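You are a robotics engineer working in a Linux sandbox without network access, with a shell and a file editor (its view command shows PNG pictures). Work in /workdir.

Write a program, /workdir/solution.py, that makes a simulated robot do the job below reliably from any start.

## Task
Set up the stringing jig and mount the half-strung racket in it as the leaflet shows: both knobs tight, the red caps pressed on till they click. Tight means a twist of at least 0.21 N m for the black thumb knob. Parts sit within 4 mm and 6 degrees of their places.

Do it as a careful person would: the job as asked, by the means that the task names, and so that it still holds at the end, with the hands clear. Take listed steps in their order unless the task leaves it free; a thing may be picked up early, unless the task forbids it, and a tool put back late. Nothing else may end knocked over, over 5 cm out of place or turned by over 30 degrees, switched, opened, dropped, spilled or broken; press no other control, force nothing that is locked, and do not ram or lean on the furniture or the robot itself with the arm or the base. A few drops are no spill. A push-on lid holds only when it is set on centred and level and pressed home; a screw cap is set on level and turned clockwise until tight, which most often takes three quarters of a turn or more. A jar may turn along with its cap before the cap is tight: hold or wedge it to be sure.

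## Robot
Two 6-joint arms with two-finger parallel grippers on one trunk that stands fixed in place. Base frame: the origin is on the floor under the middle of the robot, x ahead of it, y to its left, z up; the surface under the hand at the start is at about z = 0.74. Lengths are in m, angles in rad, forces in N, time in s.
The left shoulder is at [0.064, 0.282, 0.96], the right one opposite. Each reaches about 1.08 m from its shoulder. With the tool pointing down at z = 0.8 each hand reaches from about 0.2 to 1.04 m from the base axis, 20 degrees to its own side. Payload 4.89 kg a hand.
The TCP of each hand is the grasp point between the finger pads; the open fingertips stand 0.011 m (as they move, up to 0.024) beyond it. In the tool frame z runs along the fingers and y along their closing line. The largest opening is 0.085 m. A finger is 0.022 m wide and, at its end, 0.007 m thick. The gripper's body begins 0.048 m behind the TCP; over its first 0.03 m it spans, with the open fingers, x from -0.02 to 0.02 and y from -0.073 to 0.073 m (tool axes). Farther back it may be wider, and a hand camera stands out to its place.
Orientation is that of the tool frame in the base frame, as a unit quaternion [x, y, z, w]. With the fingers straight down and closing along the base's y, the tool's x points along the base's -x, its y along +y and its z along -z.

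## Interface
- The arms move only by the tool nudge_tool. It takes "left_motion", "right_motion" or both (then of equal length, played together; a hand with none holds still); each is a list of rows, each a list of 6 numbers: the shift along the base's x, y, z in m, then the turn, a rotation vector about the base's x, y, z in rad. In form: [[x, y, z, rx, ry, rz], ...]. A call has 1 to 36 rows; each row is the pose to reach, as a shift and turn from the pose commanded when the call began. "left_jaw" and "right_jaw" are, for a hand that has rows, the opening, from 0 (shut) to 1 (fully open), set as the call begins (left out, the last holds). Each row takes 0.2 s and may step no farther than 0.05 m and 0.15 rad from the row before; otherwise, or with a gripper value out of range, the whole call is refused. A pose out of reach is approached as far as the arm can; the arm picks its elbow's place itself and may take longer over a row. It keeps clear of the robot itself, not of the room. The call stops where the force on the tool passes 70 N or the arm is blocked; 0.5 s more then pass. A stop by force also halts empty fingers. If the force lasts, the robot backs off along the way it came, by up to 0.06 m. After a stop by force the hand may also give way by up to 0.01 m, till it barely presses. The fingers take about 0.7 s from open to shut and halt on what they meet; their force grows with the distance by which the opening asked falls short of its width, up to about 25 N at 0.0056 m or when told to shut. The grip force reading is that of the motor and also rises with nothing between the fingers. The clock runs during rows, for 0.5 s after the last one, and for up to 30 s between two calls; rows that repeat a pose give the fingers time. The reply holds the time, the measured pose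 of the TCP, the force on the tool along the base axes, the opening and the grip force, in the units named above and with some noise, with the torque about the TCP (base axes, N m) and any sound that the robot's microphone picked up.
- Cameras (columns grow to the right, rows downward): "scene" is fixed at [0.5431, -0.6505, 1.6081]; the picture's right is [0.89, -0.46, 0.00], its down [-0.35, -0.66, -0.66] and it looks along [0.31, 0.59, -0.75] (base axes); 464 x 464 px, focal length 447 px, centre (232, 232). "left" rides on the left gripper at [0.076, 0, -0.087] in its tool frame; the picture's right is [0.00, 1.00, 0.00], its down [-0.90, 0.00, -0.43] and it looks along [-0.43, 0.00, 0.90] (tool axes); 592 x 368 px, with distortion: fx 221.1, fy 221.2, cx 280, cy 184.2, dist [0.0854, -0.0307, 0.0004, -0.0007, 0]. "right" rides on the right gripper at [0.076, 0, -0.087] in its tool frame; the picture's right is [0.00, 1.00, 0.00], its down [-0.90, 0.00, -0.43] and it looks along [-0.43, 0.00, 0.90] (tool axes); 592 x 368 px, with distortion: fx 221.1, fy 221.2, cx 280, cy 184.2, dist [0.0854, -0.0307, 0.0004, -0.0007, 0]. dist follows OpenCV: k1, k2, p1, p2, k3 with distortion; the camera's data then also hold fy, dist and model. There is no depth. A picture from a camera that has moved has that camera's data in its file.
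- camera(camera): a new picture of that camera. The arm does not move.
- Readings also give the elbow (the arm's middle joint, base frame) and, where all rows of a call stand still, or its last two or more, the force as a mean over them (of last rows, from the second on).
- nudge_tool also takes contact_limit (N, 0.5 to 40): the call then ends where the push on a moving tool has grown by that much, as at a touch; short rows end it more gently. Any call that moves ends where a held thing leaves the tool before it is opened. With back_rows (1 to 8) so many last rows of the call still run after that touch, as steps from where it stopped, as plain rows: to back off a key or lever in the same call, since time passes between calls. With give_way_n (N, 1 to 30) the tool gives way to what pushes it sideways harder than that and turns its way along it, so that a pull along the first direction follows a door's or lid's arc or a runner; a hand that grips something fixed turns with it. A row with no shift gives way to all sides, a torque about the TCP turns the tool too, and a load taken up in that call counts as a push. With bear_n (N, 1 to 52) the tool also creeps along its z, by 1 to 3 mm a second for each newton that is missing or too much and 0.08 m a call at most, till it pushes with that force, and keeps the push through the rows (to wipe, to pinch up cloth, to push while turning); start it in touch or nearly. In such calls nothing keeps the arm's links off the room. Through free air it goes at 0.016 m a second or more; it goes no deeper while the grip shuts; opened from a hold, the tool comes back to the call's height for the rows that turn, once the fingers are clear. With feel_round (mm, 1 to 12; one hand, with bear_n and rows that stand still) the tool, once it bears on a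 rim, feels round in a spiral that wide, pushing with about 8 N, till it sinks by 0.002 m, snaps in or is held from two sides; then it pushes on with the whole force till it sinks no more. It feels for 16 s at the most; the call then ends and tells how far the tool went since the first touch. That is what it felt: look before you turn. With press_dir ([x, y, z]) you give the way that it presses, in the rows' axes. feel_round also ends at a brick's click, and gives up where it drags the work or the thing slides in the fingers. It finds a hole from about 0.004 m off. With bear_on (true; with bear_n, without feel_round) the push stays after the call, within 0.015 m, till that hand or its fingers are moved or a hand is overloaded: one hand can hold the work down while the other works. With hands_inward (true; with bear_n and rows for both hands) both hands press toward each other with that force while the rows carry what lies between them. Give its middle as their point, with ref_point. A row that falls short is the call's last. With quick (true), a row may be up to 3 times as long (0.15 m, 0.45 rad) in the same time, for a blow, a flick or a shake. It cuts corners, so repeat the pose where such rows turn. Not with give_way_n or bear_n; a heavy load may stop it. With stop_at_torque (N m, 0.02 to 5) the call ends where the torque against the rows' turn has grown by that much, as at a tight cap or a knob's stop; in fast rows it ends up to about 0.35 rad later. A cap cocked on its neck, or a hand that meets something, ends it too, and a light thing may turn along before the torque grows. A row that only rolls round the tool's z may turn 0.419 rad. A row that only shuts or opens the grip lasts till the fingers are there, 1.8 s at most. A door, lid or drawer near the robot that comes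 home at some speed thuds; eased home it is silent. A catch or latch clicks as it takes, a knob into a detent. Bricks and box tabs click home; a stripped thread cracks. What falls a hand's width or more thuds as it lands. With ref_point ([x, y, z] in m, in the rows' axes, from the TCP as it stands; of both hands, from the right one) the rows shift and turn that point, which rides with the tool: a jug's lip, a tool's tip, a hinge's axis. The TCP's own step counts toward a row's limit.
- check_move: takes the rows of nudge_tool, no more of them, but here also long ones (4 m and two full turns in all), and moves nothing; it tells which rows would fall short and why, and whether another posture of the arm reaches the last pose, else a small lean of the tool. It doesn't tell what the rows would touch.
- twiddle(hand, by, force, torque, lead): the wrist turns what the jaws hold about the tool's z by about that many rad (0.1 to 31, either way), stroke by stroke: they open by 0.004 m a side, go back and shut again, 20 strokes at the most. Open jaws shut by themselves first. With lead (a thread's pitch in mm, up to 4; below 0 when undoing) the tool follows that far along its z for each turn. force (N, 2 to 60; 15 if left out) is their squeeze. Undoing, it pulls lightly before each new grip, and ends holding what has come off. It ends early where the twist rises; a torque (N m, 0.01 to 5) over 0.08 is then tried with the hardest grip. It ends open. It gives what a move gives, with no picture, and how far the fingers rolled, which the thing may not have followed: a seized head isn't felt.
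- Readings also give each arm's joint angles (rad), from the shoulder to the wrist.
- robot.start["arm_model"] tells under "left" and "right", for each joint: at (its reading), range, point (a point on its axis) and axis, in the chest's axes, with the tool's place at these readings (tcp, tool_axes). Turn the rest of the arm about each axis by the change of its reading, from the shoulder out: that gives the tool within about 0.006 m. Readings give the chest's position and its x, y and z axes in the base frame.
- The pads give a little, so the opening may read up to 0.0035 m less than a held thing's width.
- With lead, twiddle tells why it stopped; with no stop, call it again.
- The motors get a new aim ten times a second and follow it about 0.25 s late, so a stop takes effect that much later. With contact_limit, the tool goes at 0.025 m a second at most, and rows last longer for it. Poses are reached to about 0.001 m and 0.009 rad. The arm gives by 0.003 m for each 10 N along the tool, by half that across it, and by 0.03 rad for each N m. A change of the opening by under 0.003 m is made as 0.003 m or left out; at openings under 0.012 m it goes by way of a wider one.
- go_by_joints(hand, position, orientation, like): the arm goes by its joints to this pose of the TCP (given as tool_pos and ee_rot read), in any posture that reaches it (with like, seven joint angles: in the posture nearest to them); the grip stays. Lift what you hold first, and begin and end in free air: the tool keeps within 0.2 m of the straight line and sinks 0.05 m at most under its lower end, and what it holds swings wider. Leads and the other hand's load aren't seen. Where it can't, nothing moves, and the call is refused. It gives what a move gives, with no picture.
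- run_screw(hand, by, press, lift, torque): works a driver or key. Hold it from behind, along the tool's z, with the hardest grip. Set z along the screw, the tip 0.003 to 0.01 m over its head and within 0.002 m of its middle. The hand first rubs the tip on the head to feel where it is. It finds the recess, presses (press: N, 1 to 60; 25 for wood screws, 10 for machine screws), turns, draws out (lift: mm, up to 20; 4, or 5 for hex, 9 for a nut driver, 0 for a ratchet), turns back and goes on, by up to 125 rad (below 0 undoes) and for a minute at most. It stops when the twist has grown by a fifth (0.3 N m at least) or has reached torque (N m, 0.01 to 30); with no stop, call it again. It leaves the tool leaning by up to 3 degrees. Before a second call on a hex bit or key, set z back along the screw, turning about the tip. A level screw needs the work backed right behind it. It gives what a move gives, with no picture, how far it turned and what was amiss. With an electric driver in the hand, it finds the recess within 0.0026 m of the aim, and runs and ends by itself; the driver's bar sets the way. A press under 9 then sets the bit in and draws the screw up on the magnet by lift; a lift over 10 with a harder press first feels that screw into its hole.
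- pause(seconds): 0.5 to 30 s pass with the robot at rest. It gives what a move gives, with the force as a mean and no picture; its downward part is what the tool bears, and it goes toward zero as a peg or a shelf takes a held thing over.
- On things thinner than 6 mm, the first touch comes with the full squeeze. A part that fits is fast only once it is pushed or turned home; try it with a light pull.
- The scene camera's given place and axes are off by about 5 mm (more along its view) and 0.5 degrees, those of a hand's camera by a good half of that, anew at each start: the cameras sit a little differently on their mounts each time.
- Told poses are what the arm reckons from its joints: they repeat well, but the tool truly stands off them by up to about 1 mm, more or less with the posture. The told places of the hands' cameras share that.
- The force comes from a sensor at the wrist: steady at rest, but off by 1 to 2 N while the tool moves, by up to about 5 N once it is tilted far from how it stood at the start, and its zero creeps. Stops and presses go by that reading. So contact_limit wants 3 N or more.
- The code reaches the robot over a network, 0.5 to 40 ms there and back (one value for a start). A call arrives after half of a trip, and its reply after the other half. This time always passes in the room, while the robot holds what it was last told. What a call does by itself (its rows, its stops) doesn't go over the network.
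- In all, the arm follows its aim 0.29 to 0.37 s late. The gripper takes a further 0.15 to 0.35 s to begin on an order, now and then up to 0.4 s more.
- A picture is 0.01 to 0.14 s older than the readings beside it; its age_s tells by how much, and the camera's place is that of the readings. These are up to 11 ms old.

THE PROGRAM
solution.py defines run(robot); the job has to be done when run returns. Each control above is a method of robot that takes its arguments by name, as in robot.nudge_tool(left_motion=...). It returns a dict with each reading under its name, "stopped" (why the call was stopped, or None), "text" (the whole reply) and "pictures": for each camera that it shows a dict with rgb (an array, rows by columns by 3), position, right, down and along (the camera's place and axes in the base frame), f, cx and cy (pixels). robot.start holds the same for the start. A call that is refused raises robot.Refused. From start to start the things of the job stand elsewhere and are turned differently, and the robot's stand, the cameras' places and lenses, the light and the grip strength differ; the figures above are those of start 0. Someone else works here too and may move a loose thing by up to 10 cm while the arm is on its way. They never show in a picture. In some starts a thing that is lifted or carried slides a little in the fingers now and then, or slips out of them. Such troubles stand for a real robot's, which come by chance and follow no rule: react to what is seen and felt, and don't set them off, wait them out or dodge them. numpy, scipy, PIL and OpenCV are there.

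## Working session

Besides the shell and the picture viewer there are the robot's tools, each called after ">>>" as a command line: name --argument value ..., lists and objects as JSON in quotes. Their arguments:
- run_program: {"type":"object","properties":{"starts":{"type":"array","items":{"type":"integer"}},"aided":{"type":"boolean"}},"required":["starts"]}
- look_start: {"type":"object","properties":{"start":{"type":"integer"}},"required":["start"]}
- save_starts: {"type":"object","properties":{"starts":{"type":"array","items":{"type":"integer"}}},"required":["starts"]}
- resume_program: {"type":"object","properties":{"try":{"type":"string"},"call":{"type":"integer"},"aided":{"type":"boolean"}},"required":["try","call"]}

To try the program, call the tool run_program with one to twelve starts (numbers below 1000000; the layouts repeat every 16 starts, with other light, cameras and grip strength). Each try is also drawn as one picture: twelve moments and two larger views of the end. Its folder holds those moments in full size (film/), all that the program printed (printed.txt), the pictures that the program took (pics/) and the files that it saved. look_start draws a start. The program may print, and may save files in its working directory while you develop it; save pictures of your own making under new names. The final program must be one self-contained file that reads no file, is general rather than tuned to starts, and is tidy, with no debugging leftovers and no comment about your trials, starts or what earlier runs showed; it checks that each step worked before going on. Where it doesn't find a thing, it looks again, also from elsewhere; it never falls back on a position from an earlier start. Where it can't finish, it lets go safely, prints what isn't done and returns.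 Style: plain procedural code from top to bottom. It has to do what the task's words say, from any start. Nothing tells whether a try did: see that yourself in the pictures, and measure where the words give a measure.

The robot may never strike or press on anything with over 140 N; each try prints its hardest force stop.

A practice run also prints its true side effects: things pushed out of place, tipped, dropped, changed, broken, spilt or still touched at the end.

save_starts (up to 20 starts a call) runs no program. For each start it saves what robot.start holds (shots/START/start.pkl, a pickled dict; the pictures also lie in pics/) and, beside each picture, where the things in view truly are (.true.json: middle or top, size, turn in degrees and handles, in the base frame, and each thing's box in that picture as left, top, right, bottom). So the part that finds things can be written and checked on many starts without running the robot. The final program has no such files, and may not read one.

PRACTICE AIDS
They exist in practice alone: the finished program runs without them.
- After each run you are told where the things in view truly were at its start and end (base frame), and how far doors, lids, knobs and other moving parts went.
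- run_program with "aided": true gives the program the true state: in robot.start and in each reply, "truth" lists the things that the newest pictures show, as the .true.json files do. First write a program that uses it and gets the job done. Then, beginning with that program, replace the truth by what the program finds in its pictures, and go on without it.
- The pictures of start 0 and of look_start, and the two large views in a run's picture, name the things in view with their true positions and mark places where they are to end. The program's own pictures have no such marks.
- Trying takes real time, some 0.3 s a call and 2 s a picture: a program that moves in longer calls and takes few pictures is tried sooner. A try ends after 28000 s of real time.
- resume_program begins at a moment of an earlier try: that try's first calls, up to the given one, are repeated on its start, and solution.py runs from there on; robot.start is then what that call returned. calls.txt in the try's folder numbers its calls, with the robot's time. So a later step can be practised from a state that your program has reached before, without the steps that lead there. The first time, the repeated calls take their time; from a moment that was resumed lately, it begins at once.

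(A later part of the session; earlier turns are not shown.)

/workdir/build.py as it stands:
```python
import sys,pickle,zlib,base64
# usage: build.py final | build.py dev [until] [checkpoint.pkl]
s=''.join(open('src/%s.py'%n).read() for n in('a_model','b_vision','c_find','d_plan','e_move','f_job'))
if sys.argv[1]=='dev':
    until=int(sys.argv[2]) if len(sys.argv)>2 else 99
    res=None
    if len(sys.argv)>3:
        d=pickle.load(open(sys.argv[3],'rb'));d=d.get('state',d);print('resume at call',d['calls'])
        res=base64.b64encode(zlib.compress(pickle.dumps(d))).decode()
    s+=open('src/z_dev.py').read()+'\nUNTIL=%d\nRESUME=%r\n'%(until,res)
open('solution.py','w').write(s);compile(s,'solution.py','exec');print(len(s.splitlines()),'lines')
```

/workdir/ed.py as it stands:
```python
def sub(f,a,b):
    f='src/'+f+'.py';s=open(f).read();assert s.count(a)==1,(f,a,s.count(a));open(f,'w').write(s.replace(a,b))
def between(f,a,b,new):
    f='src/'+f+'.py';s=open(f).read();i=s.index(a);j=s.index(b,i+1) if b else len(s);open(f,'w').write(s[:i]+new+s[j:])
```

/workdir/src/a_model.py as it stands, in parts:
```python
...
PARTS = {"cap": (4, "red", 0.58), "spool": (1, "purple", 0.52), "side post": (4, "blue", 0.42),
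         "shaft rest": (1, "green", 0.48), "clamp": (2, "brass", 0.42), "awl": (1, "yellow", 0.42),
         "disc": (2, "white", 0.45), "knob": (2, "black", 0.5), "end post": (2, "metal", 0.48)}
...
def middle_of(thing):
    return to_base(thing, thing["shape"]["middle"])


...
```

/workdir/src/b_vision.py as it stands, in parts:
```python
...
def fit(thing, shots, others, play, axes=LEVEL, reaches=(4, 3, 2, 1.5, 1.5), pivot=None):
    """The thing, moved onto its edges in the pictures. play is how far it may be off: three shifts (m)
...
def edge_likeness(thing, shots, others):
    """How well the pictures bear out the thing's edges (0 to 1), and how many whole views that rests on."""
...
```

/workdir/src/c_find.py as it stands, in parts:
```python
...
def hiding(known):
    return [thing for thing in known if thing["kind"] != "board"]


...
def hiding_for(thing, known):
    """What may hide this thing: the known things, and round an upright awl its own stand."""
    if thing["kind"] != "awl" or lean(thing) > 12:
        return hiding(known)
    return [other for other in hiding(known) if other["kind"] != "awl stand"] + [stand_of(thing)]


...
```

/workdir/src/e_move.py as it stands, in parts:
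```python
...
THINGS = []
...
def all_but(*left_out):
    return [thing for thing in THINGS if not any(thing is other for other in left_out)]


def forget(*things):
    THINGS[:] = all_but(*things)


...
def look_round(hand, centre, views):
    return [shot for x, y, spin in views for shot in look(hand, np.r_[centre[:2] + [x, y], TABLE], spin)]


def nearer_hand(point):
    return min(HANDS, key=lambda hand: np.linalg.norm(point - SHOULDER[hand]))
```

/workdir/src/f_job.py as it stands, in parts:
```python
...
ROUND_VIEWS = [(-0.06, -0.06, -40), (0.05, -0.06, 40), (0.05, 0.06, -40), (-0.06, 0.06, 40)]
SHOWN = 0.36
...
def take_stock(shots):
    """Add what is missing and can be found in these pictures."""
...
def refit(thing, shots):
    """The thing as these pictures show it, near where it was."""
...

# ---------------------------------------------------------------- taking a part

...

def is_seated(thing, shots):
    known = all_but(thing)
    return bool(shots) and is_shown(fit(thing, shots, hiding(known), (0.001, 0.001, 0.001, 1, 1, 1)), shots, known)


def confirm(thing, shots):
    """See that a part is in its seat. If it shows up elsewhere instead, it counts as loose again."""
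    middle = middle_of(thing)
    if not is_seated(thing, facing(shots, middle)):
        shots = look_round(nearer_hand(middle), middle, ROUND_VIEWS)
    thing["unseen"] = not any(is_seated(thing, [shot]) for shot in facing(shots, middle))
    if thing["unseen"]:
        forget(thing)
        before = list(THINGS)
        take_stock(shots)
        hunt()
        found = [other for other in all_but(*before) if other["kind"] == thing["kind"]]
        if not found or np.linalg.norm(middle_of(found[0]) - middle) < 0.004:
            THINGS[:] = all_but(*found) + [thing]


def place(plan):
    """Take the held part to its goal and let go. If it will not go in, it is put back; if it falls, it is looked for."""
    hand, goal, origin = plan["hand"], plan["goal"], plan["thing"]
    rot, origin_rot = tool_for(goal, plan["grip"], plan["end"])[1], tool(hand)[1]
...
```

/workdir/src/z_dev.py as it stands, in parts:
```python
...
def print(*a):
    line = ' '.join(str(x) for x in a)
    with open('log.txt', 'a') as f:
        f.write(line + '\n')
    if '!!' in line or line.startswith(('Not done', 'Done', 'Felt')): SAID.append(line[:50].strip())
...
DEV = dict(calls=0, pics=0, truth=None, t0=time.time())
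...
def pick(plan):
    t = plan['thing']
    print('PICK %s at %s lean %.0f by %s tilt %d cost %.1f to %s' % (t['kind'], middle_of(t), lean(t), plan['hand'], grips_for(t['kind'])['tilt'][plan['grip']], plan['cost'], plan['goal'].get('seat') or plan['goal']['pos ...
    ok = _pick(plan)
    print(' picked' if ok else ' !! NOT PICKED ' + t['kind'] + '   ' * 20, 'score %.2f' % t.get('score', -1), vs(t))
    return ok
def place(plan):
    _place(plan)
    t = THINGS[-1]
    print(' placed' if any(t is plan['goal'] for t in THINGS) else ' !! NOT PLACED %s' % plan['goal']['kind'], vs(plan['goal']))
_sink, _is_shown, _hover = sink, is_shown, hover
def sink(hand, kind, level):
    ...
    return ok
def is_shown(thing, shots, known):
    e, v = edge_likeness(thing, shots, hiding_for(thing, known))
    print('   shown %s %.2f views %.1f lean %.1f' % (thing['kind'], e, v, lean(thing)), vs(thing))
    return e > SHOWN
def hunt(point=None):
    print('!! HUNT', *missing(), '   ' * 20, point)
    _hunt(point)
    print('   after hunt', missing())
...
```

>>> resume_program --try "010_start16" --call 40 --aided true

```text
start 16: the program ran to its end; ended at 267 s after 77 calls; force stops 0; side effects: none; picture: runs/011_start16/film.png
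truly, at the start (base frame, m): stringing jig base middle [0.858, -0.011, 0.793], turned -90.0 degrees; silver end post middle [0.768, -0.215, 0.78], turned -90.0 degrees; white clamp disc middle [0.971, 0.523, 0.754], turned -144.0 degrees; silver end post middle [0.843, -0.327, 0.759], turned -85.0 degrees; white clamp disc middle [0.958, 0.453, 0.754], turned -90.0 degrees; blue side post middle [0.708, -0.206, 0.787], turned -90.0 degrees; blue side post middle [0.708, -0.262, 0.787], turned -90.0 degrees; blue side post middle [0.708, -0.318, 0.787], turned -90.0 degrees; blue side post middle [0.842, -0.4, 0.754], turned 86.0 degrees; brass string clamp middle [0.651, -0.22, 0.777], turned -90.0 degrees; brass string clamp middle [0.723, -0.396, 0.777], turned 59.0 degrees; green shaft rest middle [0.88, -0.354, 0.768], turned 9.0 degrees; purple string spool middle [0.885, 0.324, 0.761], turned -90.0 degrees; yellow setting awl middle [0.955, 0.305, 0.801], turned -90.0 degrees; half-strung racket middle [0.685, 0.19, 0.751], turned -7.0 degrees; black thumb knob middle [0.93, 0.384, 0.76], turned 47.0 degrees
truly, at the end (base frame, m): stringing jig base middle [0.858, -0.011, 0.793], turned -90.0 degrees; silver end post middle [0.858, 0.147, 0.788], turned -58.0 degrees; white clamp disc middle [0.971, 0.523, 0.754], turned -144.0 degrees; silver end post middle [0.858, -0.075, 0.788], turned -35.0 degrees; white clamp disc middle [0.958, 0.453, 0.754], turned -90.0 degrees; blue side post middle [0.708, -0.206, 0.787], turned -90.0 degrees; blue side post middle [0.708, -0.262, 0.787], turned -90.0 degrees; blue side post middle [0.708, -0.318, 0.787], turned -90.0 degrees; blue side post middle [0.842, -0.4, 0.754], turned 86.0 degrees; brass string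 clamp middle [0.651, -0.22, 0.777], turned -90.0 degrees; brass string clamp middle [0.723, -0.396, 0.777], turned 59.0 degrees; green shaft rest middle [0.786, -0.15, 0.768], turned 49.0 degrees; purple string spool middle [0.885, 0.324, 0.761], turned -90.0 degrees; yellow setting awl middle [0.955, 0.305, 0.801], turned -90.0 degrees; half-strung racket middle [0.685, 0.19, 0.751], turned -7.0 degrees; black thumb knob middle [0.93, 0.384, 0.76], turned 47.0 degrees
Not done: side post, side post, side post, side po 461s
```

```bash
cd /workdir && cat > lg.sh <<'E'
#!/bin/bash
# lg.sh run:start from to  -> compact log between steps
d=$(ls -d runs/${1%%:*}_start${1##*:})
awk -v a="$2" -v b="$3" '/^STEP /{on=($2>=a&&$2<=b)} on' $d/log.txt | grep -v "^       miss" | sed -e 's/nudge //' -e "s/'contact_limit'/lim/" -e "s/'\(left\|right\)_jaw'/jaw/" -e 's/stopped in row [0-9]* ([a-z]* hand)//' -e 's/  */ /g' -e 's/0\.\([0-9]\{3,4\}\)/.\1/g' -e 's/ T\[[^]]*\]//' | cut -c1-${4:-170}
E
chmod +x lg.sh; ./lg.sh 011:16 0 1
```

```text
STEP 0 ('end post', 0.0, .111, .016) after call 41, 93s (moves 2, cam 0)
PICK end post at [ .7678 -.2152 .7808] lean 0 by left tilt 15 cost 0.4 to ('end post', 0.0, .111, .016)
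 #42 t90 l n16 {jaw: .565} -> [ .7662 -.2147 .9072] w.0484 F[0.9 0.7 0. ] 
 #43 snap left
 shown end post 0.74 views 1.0 lean 0.0 err [-0.3 0.2 0.8] tilt 0.0/0
 #44 t92 l n4 -> [ .7677 -.2138 .8503] w.0484 F[ 0.4 1. -0.1] 
 #45 snap left
 shown end post 0.70 views 1.0 lean 0.0 err [-0.4 0.4 0.8] tilt 0.0/0
 shown side post 0.70 views 1.0 lean 0.0 err [-0.7 0.8 0.7] tilt 0.0/0
 #46 t95 l n3 -> [ .7668 -.2144 .8493] w.0484 F[0.8 0.9 0.3] 
 #47 t97 l n10 {lim: 5} -> [ .7667 -.2137 .8123] w.0484 F[ 0.2 0.5 -0.1] 
 #48 t99 l n4 {jaw: 0.0} -> [ .7666 -.2137 .8124] w.0392 F[ 0.4 0.5 -0.2] 
 picked score 0.72 err [-0.4 0.4 0.8] tilt 0.0/0
 #49 t102 l n8 -> [ .767 -.2141 .9316] w.0392 F[ 0.7 0.2 -2.8] 
 #50 t105 l n13 -> [.8562 .1478 .9325] w.0392 F[ 1.1 -0.7 -1.3] 
 #51 snap left
 load moved [ 0.4 -0. 0.8] mm [ 0.2 0.4 -0.1] deg like 0.77 err [-0.4 0.5 -1. ] tilt 0.5/0
 jig moved [-0. -0.2] mm at [.8577 .0355 0.74 ] yaw 0.22
 #52 t108 l n4 -> [.8555 .1465 .9181] w.0392 F[ 0.5 0. -1. ] 
 #53 snap left
 load moved [-0.1 0. 0.1] mm [ 0.1 -0.1 -0. ] deg like 0.78 err [-0.7 0.5 -0.5] tilt 0.1/1
 jig moved [-0.2 0.1] mm at [.8576 .0356 0.74 ] yaw 0.23
 #54 t111 l n4 -> [.8555 .1465 .9182] w.0392 F[ 0.5 -0.1 -0.5] 
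 #55 t114 l n10 {lim: 4} -> [.8555 .1464 .9052] w.0392 F[ 0.2 -0.4 -1.4] 
 #56 t116 l n31 {lim: 6} -> [.8554 .1466 .8975] w.0392 F[1.1 0.1 1.4] : TOUCH
 #57 t123 l n3 {'bear_n': 9, 'feel_round': 3} -> [.8567 .1474 0.82 ] w.0392 F[0.3 0.3 0.4] : it sank and bears again, or is held from two sides
 | the left tool went since the first touch: [.0012, .0009, -.0773]
 left to go -1.1 
 #58 t125 l n4 {jaw: .565} -> [.8567 .1474 0.82 ] w.0484 F[0.1 0.2 0.1] 
 #59 t127 l n6 -> [.8568 .1473 .9064] w.0484 F[ 0.7 -0.5 -0.3] 
 #60 snap left
 shown end post 0.74 views 1.0 lean 0.1 err [-1. 0.1 0. ] tilt 0.1/0
 shown end post 0.74 views 1.0 lean 0.1 err [-1. 0.1 0. ] tilt 0.1/0
 placed err [-0.9 -0.4 0.5] tilt 0.0/0
STEP 1 ('end post', 0.0, -.111, .016) after call 60, 186s (moves 79, cam 9)
PICK shaft rest at [ .8801 -.3532 .7681] lean 0 by right tilt 8 cost 6.3 to [ .786 -0.15 .7403]
 #61 t140 l n14 -> [.4203 0.36 1.0601] w.0484 F[ 0.4 -0.7 0.3] 
 #62 t143 r n14 {jaw: .447} -> [ .8797 -.3529 .9029] w.0384 F[-0.7 1.1 1.2] 
 #63 snap right
 shown shaft rest 0.82 views 0.9 lean 0.0 err [-0.1 0.8 0.1] tilt 0.0/0
 #64 t145 r n5 -> [ .879 -.3527 .8371] w.0384 F[-0.5 0.6 0.7] 
 #65 snap right
 shown shaft rest 0.71 views 0.9 lean 0.0 err [-0.1 0.8 0.1] tilt 0.0/0
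 #66 t147 r n3 -> [ .8791 -.3527 .8372] w.0384 F[-0.5 0.5 0.9] 
 #67 t150 r n9 {lim: 5} -> [ .8793 -.3527 .8075] w.0384 F[-0.8 0.4 0.5] 
 #68 t152 r n4 {jaw: 0.0} -> [ .8796 -.3528 .8076] w.0296 F[-1. 0.5 0.9] 
 picked score 0.74 err [-0.1 0.8 0.1] tilt 0.0/0
 #69 t154 r n8 -> [ 0.88 -.353 .935] w.0296 F[-0.4 0.6 -1. ] 
 #70 t157 r n9 -> [ .7855 -.1502 .9356] w.0296 F[-0.5 -0.7 -0.6] 
 #71 snap right
 load moved [-0.1 0.1 1.2] mm [ 0. -0.3 -0. ] deg like 0.65 err [ 0.1 0. -1.1] tilt 0.4/0
 #72 t160 r n9 -> [ .7857 -.1501 .8172] w.0296 F[-1.3 0.2 -0.3] 
 #73 snap right
 load moved [-0.2 0. -0.2] mm [ 0.1 -0.2 -0. ] deg like 0.68 err [-0.1 0.3 -1.3] tilt 0.2/1
 #74 t163 r n4 -> [ .7859 -.1502 .816 ] w.0296 F[-1.2 -0.4 -0.2] 
 #75 t165 r n8 {lim: 3} -> [ .7856 -.1502 .8075] w.0296 F[-0.8 0.9 2. ] : TOUCH
 #76 t167 r n4 {jaw: .447} -> [ .7856 -.1503 .8075] w.0384 F[-0.9 0.8 1. ] 
 #77 t169 r n7 -> [ .7853 -.1509 .9029] w.0384 F[-0.5 -0.2 -0.1] 
 #78 snap right
 shown shaft rest 0.78 views 1.0 lean 0.0 err [-0.3 -0. 0.1] tilt 0.0/0
 shown side post 0.78 views 1.0 lean 0.0 err [-0.5 -0.5 0.7] tilt 0.0/0
 placed err [-0.3 -0. 0.1] tilt 0.0/0
PICK end post at [ .8427 -.3269 .7598] lean 90 by right tilt 90 cost 5.2 to [ .6985 -0.48 .7598]
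 #79 t183 r n7 {jaw: .565} -> [ .8583 -.3259 .898 ] w.0484 F[-0.1 0.7 0. ] 
 #80 snap right
 shown end post 0.46 views 1.0 lean 90.0 err [-1.1 -0.1 0.8] tilt 90.0/90
 #81 t185 r n5 -> [ .8573 -.3252 .816 ] w.0484 F[-0.9 0.6 1. ] 
 #82 snap right
 shown end post 0.63 views 1.0 lean 90.0 err [-1.2 0.2 0.8] tilt 90.0/90
 #83 t187 r n3 -> [ .8573 -.3252 .8159] w.0484 F[-0.7 0.4 1. ] 
 #84 t190 r n10 {lim: 5} -> [ .8574 -.325 .7771] w.0484 F[-0.3 0.5 0.7] 
 #85 t192 r n4 {jaw: 0.0} -> [ .8574 -.325 .7771] w.0388 F[-0.4 0.5 0.7] 
 picked score 0.55 err [-1.2 0.2 0.8] tilt 90.0/90
 #86 t194 r n8 -> [ .8577 -.325 .905 ] w.0388 F[-0.1 0.7 -0.9] 
 #87 t198 r n16 -> [ .7298 -.4203 .9046] w.0388 F[-0.5 0.8 -1. ] 
 #88 t201 r n12 -> [ .6501 -.4804 .9056] w.0388 F[-0.6 0.6 -1.2] 
 #89 snap right
 load moved [-0.2 0.3 0.6] mm [-0. 0.8 0.1] deg like 0.60 err [ 0.6 0.3 -0.7] tilt 90.8/90
 #90 t205 r n9 -> [ .6505 -.4796 .7861] w.0388 F[-0.3 0.4 -0.4] 
 #91 snap right
 load moved [ 0.1 -0.1 1.6] mm [ 0. -1.3 -0.1] deg like 0.52 err [-0.2 0. -1.2] tilt 88.6/89
 #92 t208 r n4 -> [ .6504 -.4798 .7869] w.0388 F[-1.1 0.2 -0.7] 
 #93 t210 r n9 {lim: 3} -> [ .6506 -0.48 .7769] w.0388 F[0. 0.7 1. ] : TOUCH
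 #94 t212 r n4 {jaw: .565} -> [ .6506 -0.48 .777 ] w.0480 F[-0.4 0.5 1. ] 
 #95 t214 r n8 -> [ .6504 -.4798 .8986] w.0480 F[-0.7 0.5 -0.3] 
 #96 snap right
 shown end post 0.57 views 1.0 lean 90.0 err [ 1.1 -0.6 0.8] tilt 90.0/90
 placed err [ 1.1 -0.6 0.8] tilt 90.0/90
PICK end post at [ .6671 -.4806 .7598] lean 90 by right tilt -22 cost 1.3 to ('end post', 0.0, -.111, .016)
 #97 t219 r n19 {jaw: .565} -> [ .6412 -.4801 .919 ] w.0480 F[-2.9 0.9 0.7] 
 #98 t223 r n14 {jaw: .565} -> [ .6364 -.4809 .9325] w.0480 F[-4.4 1.9 0.4] 
 #99 snap right
 shown end post 0.38 views 0.0 lean 90.0 err [-1.4 -0.9 0.8] tilt 90.0/90
 shown clamp 0.50 views 0.7 lean 0.0 err [-3. -1.9 0. ] tilt 0.0/0
 #100 t226 r n6 -> [ .6327 -.4814 .8155] w.0480 F[-5.1 2.5 0.9] 
 #101 snap right
 shown end post 0.52 views 1.0 lean 90.0 err [-0.3 0.8 0.8] tilt 90.0/90
 shown clamp 0.54 views 1.0 lean 2.3 err [ 1.7 1.3 -1. ] tilt 2.3/0
 shown side post 0.78 views 1.0 lean 0.7 err [ 1.2 2.3 -1.4] tilt 0.7/0
 #102 t228 r n3 -> [ .6342 -0.48 .8158] w.0480 F[-5. 2.3 0.2] 
 #103 t231 r n13 {lim: 5} -> [ .6343 -0.48 .7637] w.0480 F[-4.6 3. 1. ] 
 #104 t233 r n4 {jaw: 0.0} -> [ .6342 -.4799 .7637] w.0388 F[-4.4 2.3 0.7] 
 picked score 0.39 err [-0.3 0.8 0.8] tilt 90.0/90
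 #105 t236 r n10 -> [ .6339 -.4796 .9324] w.0388 F[-4.1 1.9 -1.5] 
 #106 t241 r n22 -> [ .849 -.0968 .9332] w.0388 F[-1.5 -0.2 -0.6] 
 #107 t242 r n3 -> [ .8588 -.0794 .9325] w.0388 F[-1.6 -0.5 -0.8] 
 #108 snap right
 load moved [-1.1 -0.1 2.3] mm [ 0.4 -0.1 0.1] deg like 0.68 err [ 0.4 0.4 -1.6] tilt 0.2/1
 jig moved [0.5 0.5] mm at [.858 .036 0.74 ] yaw 0.34
 #109 t245 r n4 -> [ .8592 -.0786 .9196] w.0388 F[-1.1 -0.3 -0.2] 
 #110 snap right
 load moved [ 0.2 -0.1 -0.4] mm [0.2 0.2 0.1] deg like 0.70 err [ 0.8 0.1 -1. ] tilt 0.5/1
 jig moved [ 0.1 -0. ] mm at [.8582 .036 0.74 ] yaw 0.34
 #111 t248 r n4 -> [ .8589 -.0786 .9186] w.0388 F[-1.3 0. -0.4] 
 #112 t251 r n10 {lim: 4} -> [ .8589 -.0789 .9067] w.0388 F[-1.3 0.8 -0.2] 
 #113 t258 r n31 {lim: 6} -> [ .8585 -.0787 .8214] w.0388 F[-2. -0.1 0.9] : TOUCH
 left to go -0.7 
 #114 t260 r n4 {jaw: .565} -> [ .8585 -.0787 .8214] w.0484 F[-1.2 0.1 0.8] 
 #115 t262 r n6 -> [ .858 -.0789 .9109] w.0484 F[-1.7 -0.3 -0.1] 
 #116 snap right
 shown end post 0.77 views 1.0 lean 0.3 err [1. 0.3 0.2] tilt 0.3/0
 shown end post 0.77 views 1.0 lean 0.3 err [1. 0.3 0.2] tilt 0.3/0
 placed err [0.8 0. 0.5] tilt 0.0/0
 #117 t266 r n18 -> [ 0.42 -.3596 1.0596] w.0484 F[ 0.2 0.3 -0.3] 
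Not done: side post, side post, side post, side post, shaft rest, clamp, clamp, racket, disc, disc, knob, knob, cap, cap, cap, cap, awl, spool
```

```bash
cd /workdir && python - <<'E'
from ed import *
between('f_job','def is_shown(','# ---------------------------------------------------------------- taking a part','''def sighting(thing, shots, known):
    """1 if the pictures show the thing at its pose, -1 if they show that place without it, 0 if they cannot tell."""
    score, views = edge_likeness(thing, shots, hiding_for(thing, known))
    return int(views > 0.35) if score > SHOWN else -int(views > 0.6)


def has_gone(thing, shot):
    known = all_but(thing)
    return sighting(thing, [shot], known) < 0 and sighting(refit(thing, [shot]), [shot], known) < 0


def track(thing, shots):
    """Bring the thing's pose up to date. If it or a part near it has gone, look for that and give False."""
    seen, middle = refit(thing, shots), middle_of(thing)
    verdict = sighting(seen, shots[-1:], all_but(thing))
    if verdict > 0:
        thing.update(seen)
    near = [other for other in all_but(thing) if other["kind"] in PARTS and "seat" not in other
            and np.linalg.norm(middle_of(other) - middle) < 0.17]
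    gone = [thing] if verdict < 0 else [other for other in near if has_gone(other, shots[-1])]
    if gone:
        forget(*gone)
        hunt(middle_of(gone[0]))
    return not gone


''')
between('f_job','def is_seated(','def place(','''def is_seated(thing, shots):
    known = all_but(thing)
    return any(sighting(fit(thing, [shot], hiding(known), (0.001, 0.001, 0.001, 1, 1, 1)), [shot], known) > 0
               for shot in shots)


def confirm(thing, shots):
    """See that a part is in its seat. If it shows up elsewhere instead, it counts as loose again."""
    middle, thing["unseen"] = middle_of(thing), False
    if is_seated(thing, shots):
        return
    shots = look_round(nearer_hand(middle), middle, ROUND_VIEWS)
    if is_seated(thing, shots):
        return
    forget(thing)
    before = list(THINGS)
    take_stock(shots)
    hunt()
    found = [other for other in all_but(*before) if other["kind"] == thing["kind"]]
    if not found or np.linalg.norm(middle_of(found[0]) - middle) < 0.004:
        THINGS[:] = all_but(*found) + [dict(thing, unseen=not found)]


''')
s=open('src/z_dev.py').read()
s=s.replace("_sink, _is_shown, _hover = sink, is_shown, hover","_sink, _sighting = sink, sighting").replace("def is_shown(","def sighting(").replace("    print('   shown %s","    if v > 0.3 and (e < 0.5 or 'seat' in thing or thing['kind'] == DEV.get('kind')): print('   shown %s").replace("    return e > SHOWN\n","    return _sighting(thing, shots, known)\n")
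s=s.replace("    t = plan['thing']\n","    t = plan['thing']; DEV['kind'] = t['kind']\n")
open('src/z_dev.py','w').write(s)
E
python build.py dev
```

```text
1756 lines
```

>>> run_program --starts '[32,33,37,38,39]' --aided true

```text
start 32: the program ran to its end; ended at 1467 s after 553 calls; force stops 0; side effects: none; picture: runs/012_start32/film.png
truly, at the start (base frame, m): stringing jig base middle [0.858, -0.011, 0.793], turned -90.0 degrees; silver end post middle [0.768, -0.215, 0.78], turned -90.0 degrees; white clamp disc middle [0.971, 0.523, 0.754], turned -144.0 degrees; silver end post middle [0.843, -0.327, 0.759], turned -85.0 degrees; white clamp disc middle [0.958, 0.453, 0.754], turned -90.0 degrees; blue side post middle [0.708, -0.206, 0.787], turned -90.0 degrees; blue side post middle [0.708, -0.262, 0.787], turned -90.0 degrees; blue side post middle [0.708, -0.318, 0.787], turned -90.0 degrees; blue side post middle [0.842, -0.4, 0.754], turned 86.0 degrees; brass string clamp middle [0.651, -0.22, 0.777], turned -90.0 degrees; brass string clamp middle [0.723, -0.396, 0.777], turned 59.0 degrees; green shaft rest middle [0.88, -0.354, 0.768], turned 9.0 degrees; purple string spool middle [0.885, 0.324, 0.761], turned -90.0 degrees; yellow setting awl middle [0.955, 0.305, 0.801], turned -90.0 degrees; half-strung racket middle [0.685, 0.19, 0.751], turned -7.0 degrees; black thumb knob middle [0.93, 0.384, 0.76], turned 47.0 degrees
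truly, at the end (base frame, m): stringing jig base middle [0.858, -0.011, 0.793], turned -90.0 degrees; silver end post middle [0.858, 0.146, 0.788], turned -58.0 degrees; white clamp disc middle [0.858, 0.147, 0.827], turned -104.0 degrees; silver end post middle [0.858, -0.075, 0.788], turned -35.0 degrees; white clamp disc middle [0.858, -0.075, 0.827], turned 151.0 degrees; blue side post middle [0.95, 0.11, 0.795], turned -9.0 degrees; blue side post middle [0.949, -0.035, 0.795], turned -10.0 degrees; blue side post middle [0.766, 0.11, 0.796], turned -61.0 degrees; blue side post middle [0.768, -0.035, 0.796], turned 71.0 degrees; brass string clamp middle [0.836, 0.07, 0.785], turned -90.0 degrees; brass string clamp middle [0.88, 0.001, 0.785], turned 90.0 degrees; green shaft rest middle [0.858, -0.25, 0.784], turned 37.0 degrees; purple string spool middle [0.796, 0.208, 0.769], turned -130.0 degrees; yellow setting awl middle [0.92, 0.208, 0.809], turned -100.0 degrees; half-strung racket middle [0.859, -0.172, 0.816], turned 0.0 degrees; black thumb knob middle [0.858, -0.075, 0.845], turned -4.0 degrees
!! HUNT clamp; !! NOT PICKED end post; !! HUNT disc; !! NOT PICKED disc; Done: every part is in its place. 3383s

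start 33: the program ran to its end; ended at 1313 s after 492 calls; force stops 0; side effects: none; picture: runs/012_start33/film.png
truly, at the start (base frame, m): stringing jig base middle [0.858, -0.011, 0.793], turned -90.0 degrees; silver end post middle [0.768, -0.215, 0.78], turned -90.0 degrees; white clamp disc middle [0.979, 0.547, 0.754], turned 57.0 degrees; silver end post middle [0.863, -0.362, 0.772], turned 157.0 degrees; white clamp disc middle [0.958, 0.453, 0.754], turned -90.0 degrees; blue side post middle [0.708, -0.206, 0.787], turned -90.0 degrees; blue side post middle [0.708, -0.262, 0.787], turned -90.0 degrees; blue side post middle [0.708, -0.318, 0.787], turned -90.0 degrees; blue side post middle [0.708, -0.374, 0.787], turned -90.0 degrees; brass string clamp middle [0.633, -0.224, 0.777], turned 70.0 degrees; brass string clamp middle [0.651, -0.3, 0.777], turned -90.0 degrees; green shaft rest middle [0.765, -0.351, 0.776], turned -177.0 degrees; purple string spool middle [0.996, 0.356, 0.759], turned 2.0 degrees; yellow setting awl middle [0.955, 0.305, 0.801], turned -90.0 degrees; half-strung racket middle [0.685, 0.19, 0.751], turned -7.0 degrees; black thumb knob middle [0.934, 0.372, 0.76], turned -18.0 degrees
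truly, at the end (base frame, m): stringing jig base middle [0.858, -0.011, 0.793], turned -90.0 degrees; silver end post middle [0.858, 0.147, 0.788], turned -57.0 degrees; white clamp disc middle [0.858, 0.147, 0.827], turned 76.0 degrees; silver end post middle [0.858, -0.075, 0.788], turned 175.0 degrees; white clamp disc middle [0.858, -0.076, 0.827], turned 150.0 degrees; blue side post middle [0.95, 0.111, 0.795], turned -60.0 degrees; blue side post middle [0.766, 0.111, 0.795], turned -120.0 degrees; blue side post middle [0.767, -0.035, 0.795], turned -77.0 degrees; blue side post middle [0.949, -0.035, 0.795], turned -90.0 degrees; brass string clamp middle [0.836, 0.07, 0.785], turned 90.0 degrees; brass string clamp middle [0.88, 0.0, 0.785], turned -90.0 degrees; green shaft rest middle [0.858, -0.25, 0.784], turned -167.0 degrees; purple string spool middle [0.795, 0.208, 0.769], turned -29.0 degrees; yellow setting awl middle [0.921, 0.207, 0.809], turned -100.0 degrees; half-strung racket middle [0.859, -0.171, 0.816], turned 0.0 degrees; black thumb knob middle [0.858, 0.147, 0.845], turned -27.0 degrees
!! HUNT cap; !! NOT PLACED cap; Done: every part is in its place. 3090s

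start 37: the program ran to its end; ended at 1339 s after 480 calls; force stops 0; side effects: none; picture: runs/012_start37/film.png
truly, at the start (base frame, m): stringing jig base middle [0.858, 0.04, 0.793], turned -90.0 degrees; silver end post middle [0.76, -0.173, 0.78], turned -86.0 degrees; white clamp disc middle [1.073, 0.548, 0.746], turned 123.0 degrees; silver end post middle [0.842, -0.324, 0.772], turned 147.0 degrees; white clamp disc middle [0.954, 0.488, 0.754], turned 87.0 degrees; blue side post middle [0.684, -0.153, 0.787], turned 45.0 degrees; blue side post middle [0.703, -0.223, 0.787], turned -86.0 degrees; blue side post middle [0.707, -0.279, 0.787], turned -86.0 degrees; blue side post middle [0.679, -0.331, 0.787], turned 102.0 degrees; brass string clamp middle [0.623, -0.201, 0.777], turned 170.0 degrees; brass string clamp middle [0.649, -0.265, 0.777], turned -86.0 degrees; green shaft rest middle [0.77, -0.322, 0.776], turned -86.0 degrees; purple string spool middle [0.873, 0.355, 0.761], turned -90.0 degrees; yellow setting awl middle [0.955, 0.355, 0.801], turned -90.0 degrees; half-strung racket middle [0.685, 0.24, 0.751], turned -7.0 degrees; black thumb knob middle [0.955, 0.427, 0.76], turned -180.0 degrees
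truly, at the end (base frame, m): stringing jig base middle [0.858, 0.039, 0.793], turned -90.0 degrees; silver end post middle [0.858, 0.197, 0.788], turned -56.0 degrees; white clamp disc middle [0.858, 0.197, 0.827], turned -178.0 degrees; silver end post middle [0.858, -0.025, 0.788], turned 166.0 degrees; white clamp disc middle [0.858, -0.025, 0.827], turned -53.0 degrees; blue side post middle [0.951, 0.161, 0.795], turned 73.0 degrees; blue side post middle [0.949, 0.015, 0.795], turned -16.0 degrees; blue side post middle [0.767, 0.015, 0.795], turned -66.0 degrees; blue side post middle [0.766, 0.161, 0.795], turned 83.0 degrees; brass string clamp middle [0.836, 0.121, 0.785], turned -90.0 degrees; brass string clamp middle [0.88, 0.051, 0.785], turned -90.0 degrees; green shaft rest middle [0.858, -0.199, 0.784], turned -76.0 degrees; purple string spool middle [0.796, 0.258, 0.769], turned -130.0 degrees; yellow setting awl middle [0.921, 0.258, 0.809], turned -91.0 degrees; half-strung racket middle [0.858, -0.123, 0.816], turned 0.0 degrees; black thumb knob middle [0.858, 0.197, 0.845], turned 98.0 degrees
!! NOT PICKED cap; Done: every part is in its place. 3176s

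start 38: the program ran to its end; ended at 1810 s after 670 calls; force stops 0; side effects: none; picture: runs/012_start38/film.png
truly, at the start (base frame, m): stringing jig base middle [0.858, -0.011, 0.793], turned -90.0 degrees; silver end post middle [0.866, -0.314, 0.772], turned -113.0 degrees; white clamp disc middle [0.968, 0.513, 0.754], turned 167.0 degrees; silver end post middle [0.763, -0.282, 0.78], turned -90.0 degrees; white clamp disc middle [0.999, 0.297, 0.751], turned -94.0 degrees; blue side post middle [0.703, -0.198, 0.787], turned -90.0 degrees; blue side post middle [0.703, -0.254, 0.787], turned -90.0 degrees; blue side post middle [0.703, -0.31, 0.787], turned -90.0 degrees; blue side post middle [0.787, -0.391, 0.787], turned 49.0 degrees; brass string clamp middle [0.633, -0.189, 0.777], turned -163.0 degrees; brass string clamp middle [0.63, -0.282, 0.777], turned 88.0 degrees; green shaft rest middle [0.824, -0.376, 0.753], turned -117.0 degrees; purple string spool middle [0.873, 0.305, 0.761], turned -90.0 degrees; yellow setting awl middle [0.955, 0.305, 0.801], turned -90.0 degrees; half-strung racket middle [0.685, 0.19, 0.751], turned -7.0 degrees; black thumb knob middle [0.953, 0.417, 0.76], turned 164.0 degrees
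truly, at the end (base frame, m): stringing jig base middle [0.858, -0.011, 0.793], turned -90.0 degrees; silver end post middle [0.858, -0.076, 0.788], turned -97.0 degrees; white clamp disc middle [0.857, -0.076, 0.827], turned 48.0 degrees; silver end post middle [0.858, 0.146, 0.788], turned -61.0 degrees; white clamp disc middle [0.858, 0.146, 0.827], turned 15.0 degrees; blue side post middle [0.95, 0.11, 0.795], turned -48.0 degrees; blue side post middle [0.767, -0.035, 0.795], turned -69.0 degrees; blue side post middle [0.766, 0.111, 0.795], turned -96.0 degrees; blue side post middle [0.948, -0.036, 0.795], turned 69.0 degrees; brass string clamp middle [0.836, 0.07, 0.785], turned -91.0 degrees; brass string clamp middle [0.88, 0.001, 0.785], turned 90.0 degrees; green shaft rest middle [0.857, -0.249, 0.784], turned -70.0 degrees; purple string spool middle [0.795, 0.208, 0.769], turned -129.0 degrees; yellow setting awl middle [0.919, 0.207, 0.809], turned -120.0 degrees; half-strung racket middle [0.858, -0.174, 0.816], turned 0.0 degrees; black thumb knob middle [0.858, -0.075, 0.845], turned -1.0 degrees
!! HUNT disc; !! NOT PICKED disc; !! HUNT knob; !! NOT PLACED knob no truth near; !! HUNT knob; !! NOT PLACED knob no truth near; !! HUNT knob; !! NOT PICKED knob; !! HUNT knob; !! NOT PLACED knob no truth near; !! HUNT cap; !! NOT PLACED cap; !! HUNT cap; !! NOT PLACED cap; Done: every part is in its place. 4005s

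start 39: the program ran to its end; ended at 1517 s after 645 calls; force stops 0; side effects: jig knob1 on the floor; picture: runs/012_start39/film.png
truly, at the start (base frame, m): stringing jig base middle [0.858, -0.011, 0.793], turned -90.0 degrees; silver end post middle [0.768, -0.215, 0.78], turned -90.0 degrees; white clamp disc middle [0.958, 0.529, 0.754], turned -90.0 degrees; silver end post middle [0.876, -0.364, 0.772], turned 153.0 degrees; white clamp disc middle [0.918, 0.452, 0.754], turned -55.0 degrees; blue side post middle [0.708, -0.206, 0.787], turned -90.0 degrees; blue side post middle [0.708, -0.262, 0.787], turned -90.0 degrees; blue side post middle [0.708, -0.318, 0.787], turned -90.0 degrees; blue side post middle [0.721, -0.378, 0.787], turned 147.0 degrees; brass string clamp middle [0.617, -0.242, 0.775], turned -45.0 degrees; brass string clamp middle [0.629, -0.324, 0.777], turned 160.0 degrees; green shaft rest middle [0.819, -0.44, 0.753], turned -101.0 degrees; purple string spool middle [0.873, 0.305, 0.761], turned -90.0 degrees; yellow setting awl middle [0.955, 0.305, 0.801], turned -90.0 degrees; half-strung racket middle [0.685, 0.19, 0.751], turned -7.0 degrees; black thumb knob middle [1.021, 0.462, 0.756], turned -92.0 degrees
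truly, at the end (base frame, m): stringing jig base middle [0.858, -0.011, 0.793], turned -90.0 degrees; silver end post middle [0.858, 0.147, 0.788], turned -60.0 degrees; white clamp disc middle [0.858, 0.146, 0.827], turned -60.0 degrees; silver end post middle [0.858, -0.075, 0.788], turned 173.0 degrees; white clamp disc middle [0.858, -0.076, 0.827], turned 165.0 degrees; blue side post middle [0.95, 0.111, 0.795], turned -60.0 degrees; blue side post middle [0.949, -0.035, 0.795], turned -10.0 degrees; blue side post middle [0.766, 0.111, 0.795], turned -30.0 degrees; blue side post middle [0.767, -0.035, 0.795], turned 177.0 degrees; brass string clamp middle [0.836, 0.071, 0.785], turned -91.0 degrees; brass string clamp middle [0.88, 0.001, 0.785], turned 90.0 degrees; green shaft rest middle [0.858, -0.249, 0.784], turned 14.0 degrees; purple string spool middle [0.873, 0.305, 0.761], turned -90.0 degrees; yellow setting awl middle [0.955, 0.305, 0.801], turned -90.0 degrees; half-strung racket middle [0.858, -0.172, 0.816], turned 0.0 degrees; black thumb knob middle [1.107, 0.456, 0.756], turned -101.0 degrees
!! HUNT knob; !! NOT PLACED knob no truth near; !! HUNT knob; !! NOT PICKED knob; !! HUNT knob; !! HUNT knob; !! HUNT knob; !! HUNT knob; !! HUNT knob; !! STEP FAILED ('knob', 0.0, -0.111, 0.0925); Not done: knob, knob, cap, cap, cap, cap, awl, spo 3007s
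```

```bash
cd /workdir; grep -h -A1 "twidd" runs/012_start3[237]/log.txt | grep -v "^--" | cut -c1-330 | sed -e 's/  */ /g' | head -40; ./lg.sh 012:39 12 12 | grep -v "snap\|jig moved" | head -70
```

```text
 #391 t904 twidd r n0 {'by': 20, 'force': 20, 'torque': 0.3, 'lead': 1.0} -> [ 0.8578 -0.0757 0.8705] w0.0473 F[ 0.2 -0.9 -0.8] T[ 0.12 0.07 -0.05] 
 | fingers rolled: 18.326 / strokes: 7
 #392 t969 twidd r n0 {'by': 20, 'force': 20, 'torque': 0.3, 'lead': 1.0} -> [ 0.8582 -0.0753 0.868 ] w0.0473 F[ 0.2 -0.1 -0.5] T[-0.01 0.07 -0.03] 
 | fingers rolled: 15.708 / strokes: 6
 #393 t1005 twidd r n0 {'by': 20, 'force': 20, 'torque': 0.3, 'lead': 1.0} -> [ 0.8585 -0.0752 0.8678] w0.0473 F[ 0.3 -0.3 -0.9] T[ 0.03 0.05 -0.04] the twist at the wrist rose to the torque asked for
 | fingers rolled: 3.997 / strokes: 4 / stopped: the twist at the wrist rose to the torque asked for
 #412 t1104 twidd l n0 {'by': 20, 'force': 20, 'torque': 0.3, 'lead': 1.0} -> [0.8571 0.1461 0.8684] w0.0475 F[-0.8 -0.4 -0.6] T[ 0.05 -0.11 0. ] 
 | fingers rolled: 18.326 / strokes: 7
 #413 t1171 twidd l n0 {'by': 20, 'force': 20, 'torque': 0.3, 'lead': 1.0} -> [0.8582 0.1463 0.8662] w0.0475 F[ 0.7 -0.2 -0.1] T[0.04 0.1 0.02] 
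 | fingers rolled: 15.708 / strokes: 6
 #414 t1208 twidd l n0 {'by': 20, 'force': 20, 'torque': 0.3, 'lead': 1.0} -> [0.8576 0.1465 0.8662] w0.0473 F[-0.1 -1.4 -0.3] T[ 0.2 -0.02 0. ] the twist at the wrist rose to the torque asked for
 | fingers rolled: 3.997 / strokes: 4 / stopped: the twist at the wrist rose to the torque asked for
 #309 t710 twidd r n0 {'by': 20, 'force': 20, 'torque': 0.3, 'lead': 1.0} -> [ 0.8575 -0.0764 0.8675] w0.0472 F[ 0.3 0.5 -0.8] T[-0.08 0.07 -0.01] 
 | fingers rolled: 18.326 / strokes: 7
 #310 t775 twidd r n0 {'by': 20, 'force': 20, 'torque': 0.3, 'lead': 1.0} -> [ 0.8583 -0.0754 0.8661] w0.0472 F[ 0. 0.1 -0.7] T[-0.01 0. -0.01] 
 | fingers rolled: 15.708 / strokes: 6
 #311 t813 twidd r n0 {'by': 20, 'force': 20, 'torque': 0.3, 'lead': 1.0} -> [ 0.8583 -0.0756 0.8652] w0.0476 F[-0.1 0.4 -0.5] T[-0.07 -0.02 -0.02] the twist at the wrist rose to the torque asked for
 | fingers rolled: 3.944 / strokes: 4 / stopped: the twist at the wrist rose to the torque asked for
 #330 t914 twidd l n0 {'by': 20, 'force': 20, 'torque': 0.3, 'lead': 1.0} -> [0.858 0.1468 0.8681] w0.0472 F[-0.2 0.7 -0.1] T[-0.11 -0.02 0.01] 
 | fingers rolled: 18.326 / strokes: 7
 #331 t979 twidd l n0 {'by': 20, 'force': 20, 'torque': 0.3, 'lead': 1.0} -> [0.8585 0.1465 0.8664] w0.0476 F[-0.3 0.6 0.1] T[-0.09 -0.02 0. ] 
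 | fingers rolled: 15.708 / strokes: 6
 #332 t1016 twidd l n0 {'by': 20, 'force': 20, 'torque': 0.3, 'lead': 1.0} -> [0.8584 0.1466 0.8666] w0.0476 F[ 0.1 0.6 -0.1] T[-0.08 0.01 0. ] the twist at the wrist rose to the torque asked for
 | fingers rolled: 3.944 / strokes: 4 / stopped: the twist at the wrist rose to the torque asked for
 #310 t756 twidd r n0 {'by': 20, 'force': 20, 'torque': 0.3, 'lead': 1.0} -> [ 0.8575 -0.0249 0.8672] w0.0480 F[ 0.3 -0.6 0.8] T[0.09 0.01 0.02] 
 | fingers rolled: 18.326 / strokes: 7
 #311 t823 twidd r n0 {'by': 20, 'force': 20, 'torque': 0.3, 'lead': 1.0} -> [ 0.859 -0.0239 0.865 ] w0.0480 F[ 0.3 -0.9 0.3] T[0.13 0.02 0.01] 
 | fingers rolled: 15.708 / strokes: 6
 #312 t860 twidd r n0 {'by': 20, 'force': 20, 'torque': 0.3, 'lead': 1.0} -> [ 0.8573 -0.0248 0.8646] w0.0476 F[ 0.5 -0.7 0.2] T[0.1 0.03 0.01] the twist at the wrist rose to the torque asked for
 | fingers rolled: 3.979 / strokes: 4 / stopped: the twist at the wrist rose to the torque asked for
 #331 t960 twidd l n0 {'by': 20, 'force': 20, 'torque': 0.3, 'lead': 1.0} -> [0.8578 0.1967 0.8693] w0.0476 F[0.6 0.2 0.2] T[-0.05 0.09 0.01] 
 | fingers rolled: 18.326 / strokes: 7
 #332 t1025 twidd l n0 {'by': 20, 'force': 20, 'torque': 0.3, 'lead': 1.0} -> [0.8579 0.197 0.868 ] w0.0476 F[ 0.5 0.7 -0.3] T[-0.11 0.05 0.03] 
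 | fingers rolled: 15.708 / strokes: 6
 #333 t1062 twidd l n0 {'by': 20, 'force': 20, 'torque': 0.3, 'lead': 1.0} -> [0.8584 0.1971 0.8691] w0.0476 F[ 0.2 0.4 -1. ] T[-0.09 0.06 0.05] the twist at the wrist rose to the torque asked for
 | fingers rolled: 3.979 / strokes: 4 / stopped: the twist at the wrist rose to the torque asked for
STEP 12 ('knob', 0.0, -.111, .0925) after call 281, 1396s (moves 982, cam 136)
PICK knob at [.8845 .3639 .7597] lean 0 by left tilt 0 cost 1.6 to [.672 .156 .7393]
 #282 t613 l n13 {jaw: .471} -> [.8843 .3642 .8971] w.0400 F[ 0.2 -1.7 -0.6] 
 shown knob 0.87 views 1.0 lean 0.0 no truth near
 shown knob 0.77 views 0.9 lean 90.0 err [ 0.1 -0.1 -0.7] tilt 90.0/90
 shown awl 0.49 views 0.7 lean 0.0 err [-0.5 -0.2 -0. ] tilt 0.0/0
 #284 t615 l n5 -> [.885 .3644 .8104] w.0400 F[ 0.3 -0.4 1.1] 
 shown knob 0.75 views 1.0 lean 0.0 no truth near
 shown awl 0.34 views 0.4 lean 0.0 err [-0.5 -0.2 -0. ] tilt 0.0/0
 #286 t617 l n3 -> [.885 .3645 .8106] w.0400 F[ 0.1 -0.7 1. ] 
 #287 t620 l n9 {lim: 5} -> [.8838 .3641 .7793] w.0400 F[ 0.8 -0.2 0.7] 
 #288 t622 l n4 {jaw: 0.0} -> [.8836 .3642 .7794] w.0316 F[ 0.6 -1. 1.3] 
 picked score 0.71 no truth near
 #289 t624 l n8 -> [.884 .3641 .8997] w.0316 F[ 1.2 -0.3 -0.1] 
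 #290 t627 l n11 -> [.6709 .1559 .8991] w.0316 F[ 0.8 -1. -0.2] 
 load moved [ 0.1 -0. -1. ] mm [ 0. 0.2 -0. ] deg like 0.76 no truth near
 #292 t630 l n10 -> [.6717 .1566 .7786] w.0316 F[ 1.2 -0.1 0.4] 
 load moved [ 0. -0.1 -0. ] mm [ 0. 0.2 -0. ] deg like 0.83 no truth near
 #294 t633 l n4 -> [.6712 .1561 .7785] w.0316 F[ 1.2 -0.2 -0.3] 
 #295 t635 l n9 {lim: 3} -> [.671 .1563 .7716] w.0316 F[0.6 0.5 0.1] : TOUCH
 #296 t636 l n4 {jaw: .471} -> [.671 .1563 .7716] w.0404 F[ 0.3 0.4 -0.4] 
 #297 t638 l n8 -> [.6711 .1562 .8982] w.0404 F[ 0.7 -1.1 -0.7] 
 shown knob 0.81 views 1.0 lean 0.0 no truth near
 placed no truth near
PICK knob at [.6727 .1553 .7517] lean 0 by right tilt 0 cost 0.2 to ('knob', 0.0, -.111, .0925)
 #299 t645 l n11 -> [0.42 .3599 1.0599] w.0404 F[ 0.9 -1.3 0. ] 
 #300 t649 r n16 {jaw: .471} -> [.6718 .1552 .8976] w.0400 F[-0.1 0. 0.6] 
 shown knob 0.85 views 1.0 lean 0.0 no truth near
 #302 t651 r n6 -> [.6728 .1562 .8029] w.0400 F[ 0.3 -0.1 0.4] 
 shown knob 0.59 views 1.0 lean 0.0 no truth near
 #304 t653 r n3 -> [.6719 .1565 .802 ] w.0400 F[ 0. -0.4 0.3] 
 #305 t655 r n8 {lim: 5} -> [.6719 .1562 .7717] w.0400 F[0. 0.3 0.8] 
 #306 t657 r n4 {jaw: 0.0} -> [.6719 .1563 .7717] w.0316 F[0. 0.2 0.8] 
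 picked score 0.49 no truth near
 #307 t659 r n8 -> [.6715 .1559 .8997] w.0316 F[ 0.7 0. -1.1] 
 #308 t662 r n11 -> [ .8581 -.076 .8993] w.0316 F[ 0.2 0.4 -0.3] 
 load moved [ -5.6 0. -10.2] mm [ 0. -38.5 0. ] deg like 0.70 no truth near
 #310 t664 r n9 -> [ .859 -.0758 .8998] w.0316 F[ 0.2 -0.1 0.3] 
 | right hand out of reach, approached as far as the arm can: row 2 (row 2: joint 3 at its end (1 is at the shoulder); short by .003 m and .122 rad)
 #311 t666 r n4 -> [ .8566 -.0774 .9145] w.0316 F[ 0.1 1.3 -1.2] 
 | right hand out of reach, approached as far as the arm can: row 2 (row 2: joint 3 at its end (1 is at the shoulder); short by .016 m and 0.0 rad)
 #312 t666 r n9 -> [ .8557 -.0773 .9139] w.0316 F[ 0.2 0.1 -0.5] 
 | right hand out of reach, approached as far as the arm can: row 1 (row 1: joint 3 at its end (1 is at the shoulder); short by .003 m and 0.07 rad)
 #313 t667 r n11 -> [ .8477 -.0686 .9138] w.0316 F[ 0.3 0.3 -0.5] 
 | right hand out of reach, approached as far as the arm can: row 1 (row 1: joint 3 at its end (1 is at the shoulder); short by .022 m and .052 rad)
 #314 t669 r n11 -> [ .8403 -.0613 .913 ] w.0316 F[-0.3 0.2 -0.8] 
 | right hand out of reach, approached as far as the arm can: row 1 (row 1: joint 3 at its end (1 is at the shoulder); short by .021 m and .052 rad)
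 #315 t672 r n33 {lim: 4} -> [ .8399 -.0611 .8614] w.0316 F[-0.4 0.9 0.9] : TOUCH
 #316 t674 r n4 {jaw: .471} -> [ .8399 -.0611 .8614] w.0408 F[-0.3 0.8 -0.1] 
 #317 t675 r n4 -> [ .8404 -.0609 .9041] w.0408 F[ 0.2 0.4 -0.2] 
 | heard: thud, thud
!! HUNT knob [ .8399 -.0611 .8614]
 #318 t678 r n10 {jaw: 1.0} -> [ .7799 -.1213 0.92 ] w.0852 F[0.9 0.1 0.4] 
 #320 t682 r n15 {jaw: 1.0} -> [ .8895 -.1217 .9198] w.0852 F[-0.4 -0.1 0.1] 
 #322 t686 r n16 {jaw: 1.0} -> [ .8725 -.0066 .9188] w.0852 F[ 0.3 -0.7 -0.1] 
 #324 t690 r n14 {jaw: 1.0} -> [ 0.78 -.0016 .9198] w.0852 F[ 0.5 0. -0.1] 
 #326 t705 r n14 -> [ .4202 -.3597 1.0599] w.0852 F[0.9 0.5 0.3] 
 #327 t709 l n17 {jaw: 1.0} -> [.8187 .1381 .9197] w.0852 F[ 1.3 -0.6 -0.1] 
 #329 t713 l n13 {jaw: 1.0} -> [.8398 .0789 .9206] w.0852 F[ 1.4 -0.6 0. ] 
 #331 t717 l n15 {jaw: 1.0} -> [.8597 .1377 .9199] w.0852 F[ 0.7 -1.4 0.3] 
 #333 t720 l n13 {jaw: 1.0} -> [.8697 .3285 .9201] w.0852 F[ 1.3 -1.5 0.1] 
 #335 t723 l n8 {jaw: 1.0} -> [.6893 .1484 .9194] w.0852 F[ 1. 0.4 -0.4] 
 #337 t725 l n7 {jaw: 1.0} -> [.6895 .3586 .9203] w.0852 F[ 0.3 -1. -0.6] 
 #339 t728 l n7 {jaw: 1.0} -> [.8508 .4954 .916 ] w.0852 F[0.4 0.3 0. ] 
 #341 t730 l n6 {jaw: 1.0} -> [.9967 .4927 .9129] w.0852 F[ 1.7 -0.7 -0.7] 
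 #343 t732 l n6 {jaw: 1.0} -> [.9842 .328 .9133] w.0852 F[ 0.5 -0.5 0.2] 
 #345 t736 l n16 -> [.4199 .3601 1.0593] w.0852 F[ 0.4 -1.1 -0.5] 
 #346 t740 r n17 {jaw: 1.0} -> [ .8688 -.0718 0.92 ] w.0852 F[-0.4 -0.4 0.1] 
 #348 t744 r n12 {jaw: 1.0} -> [ .8398 -.0016 0.92 ] w.0852 F[-0.3 0.1 -0.3] 
 #350 t748 r n15 {jaw: 1.0} -> [ .8518 -.0584 .9189] w.0852 F[0.1 0.8 0.1] 
```

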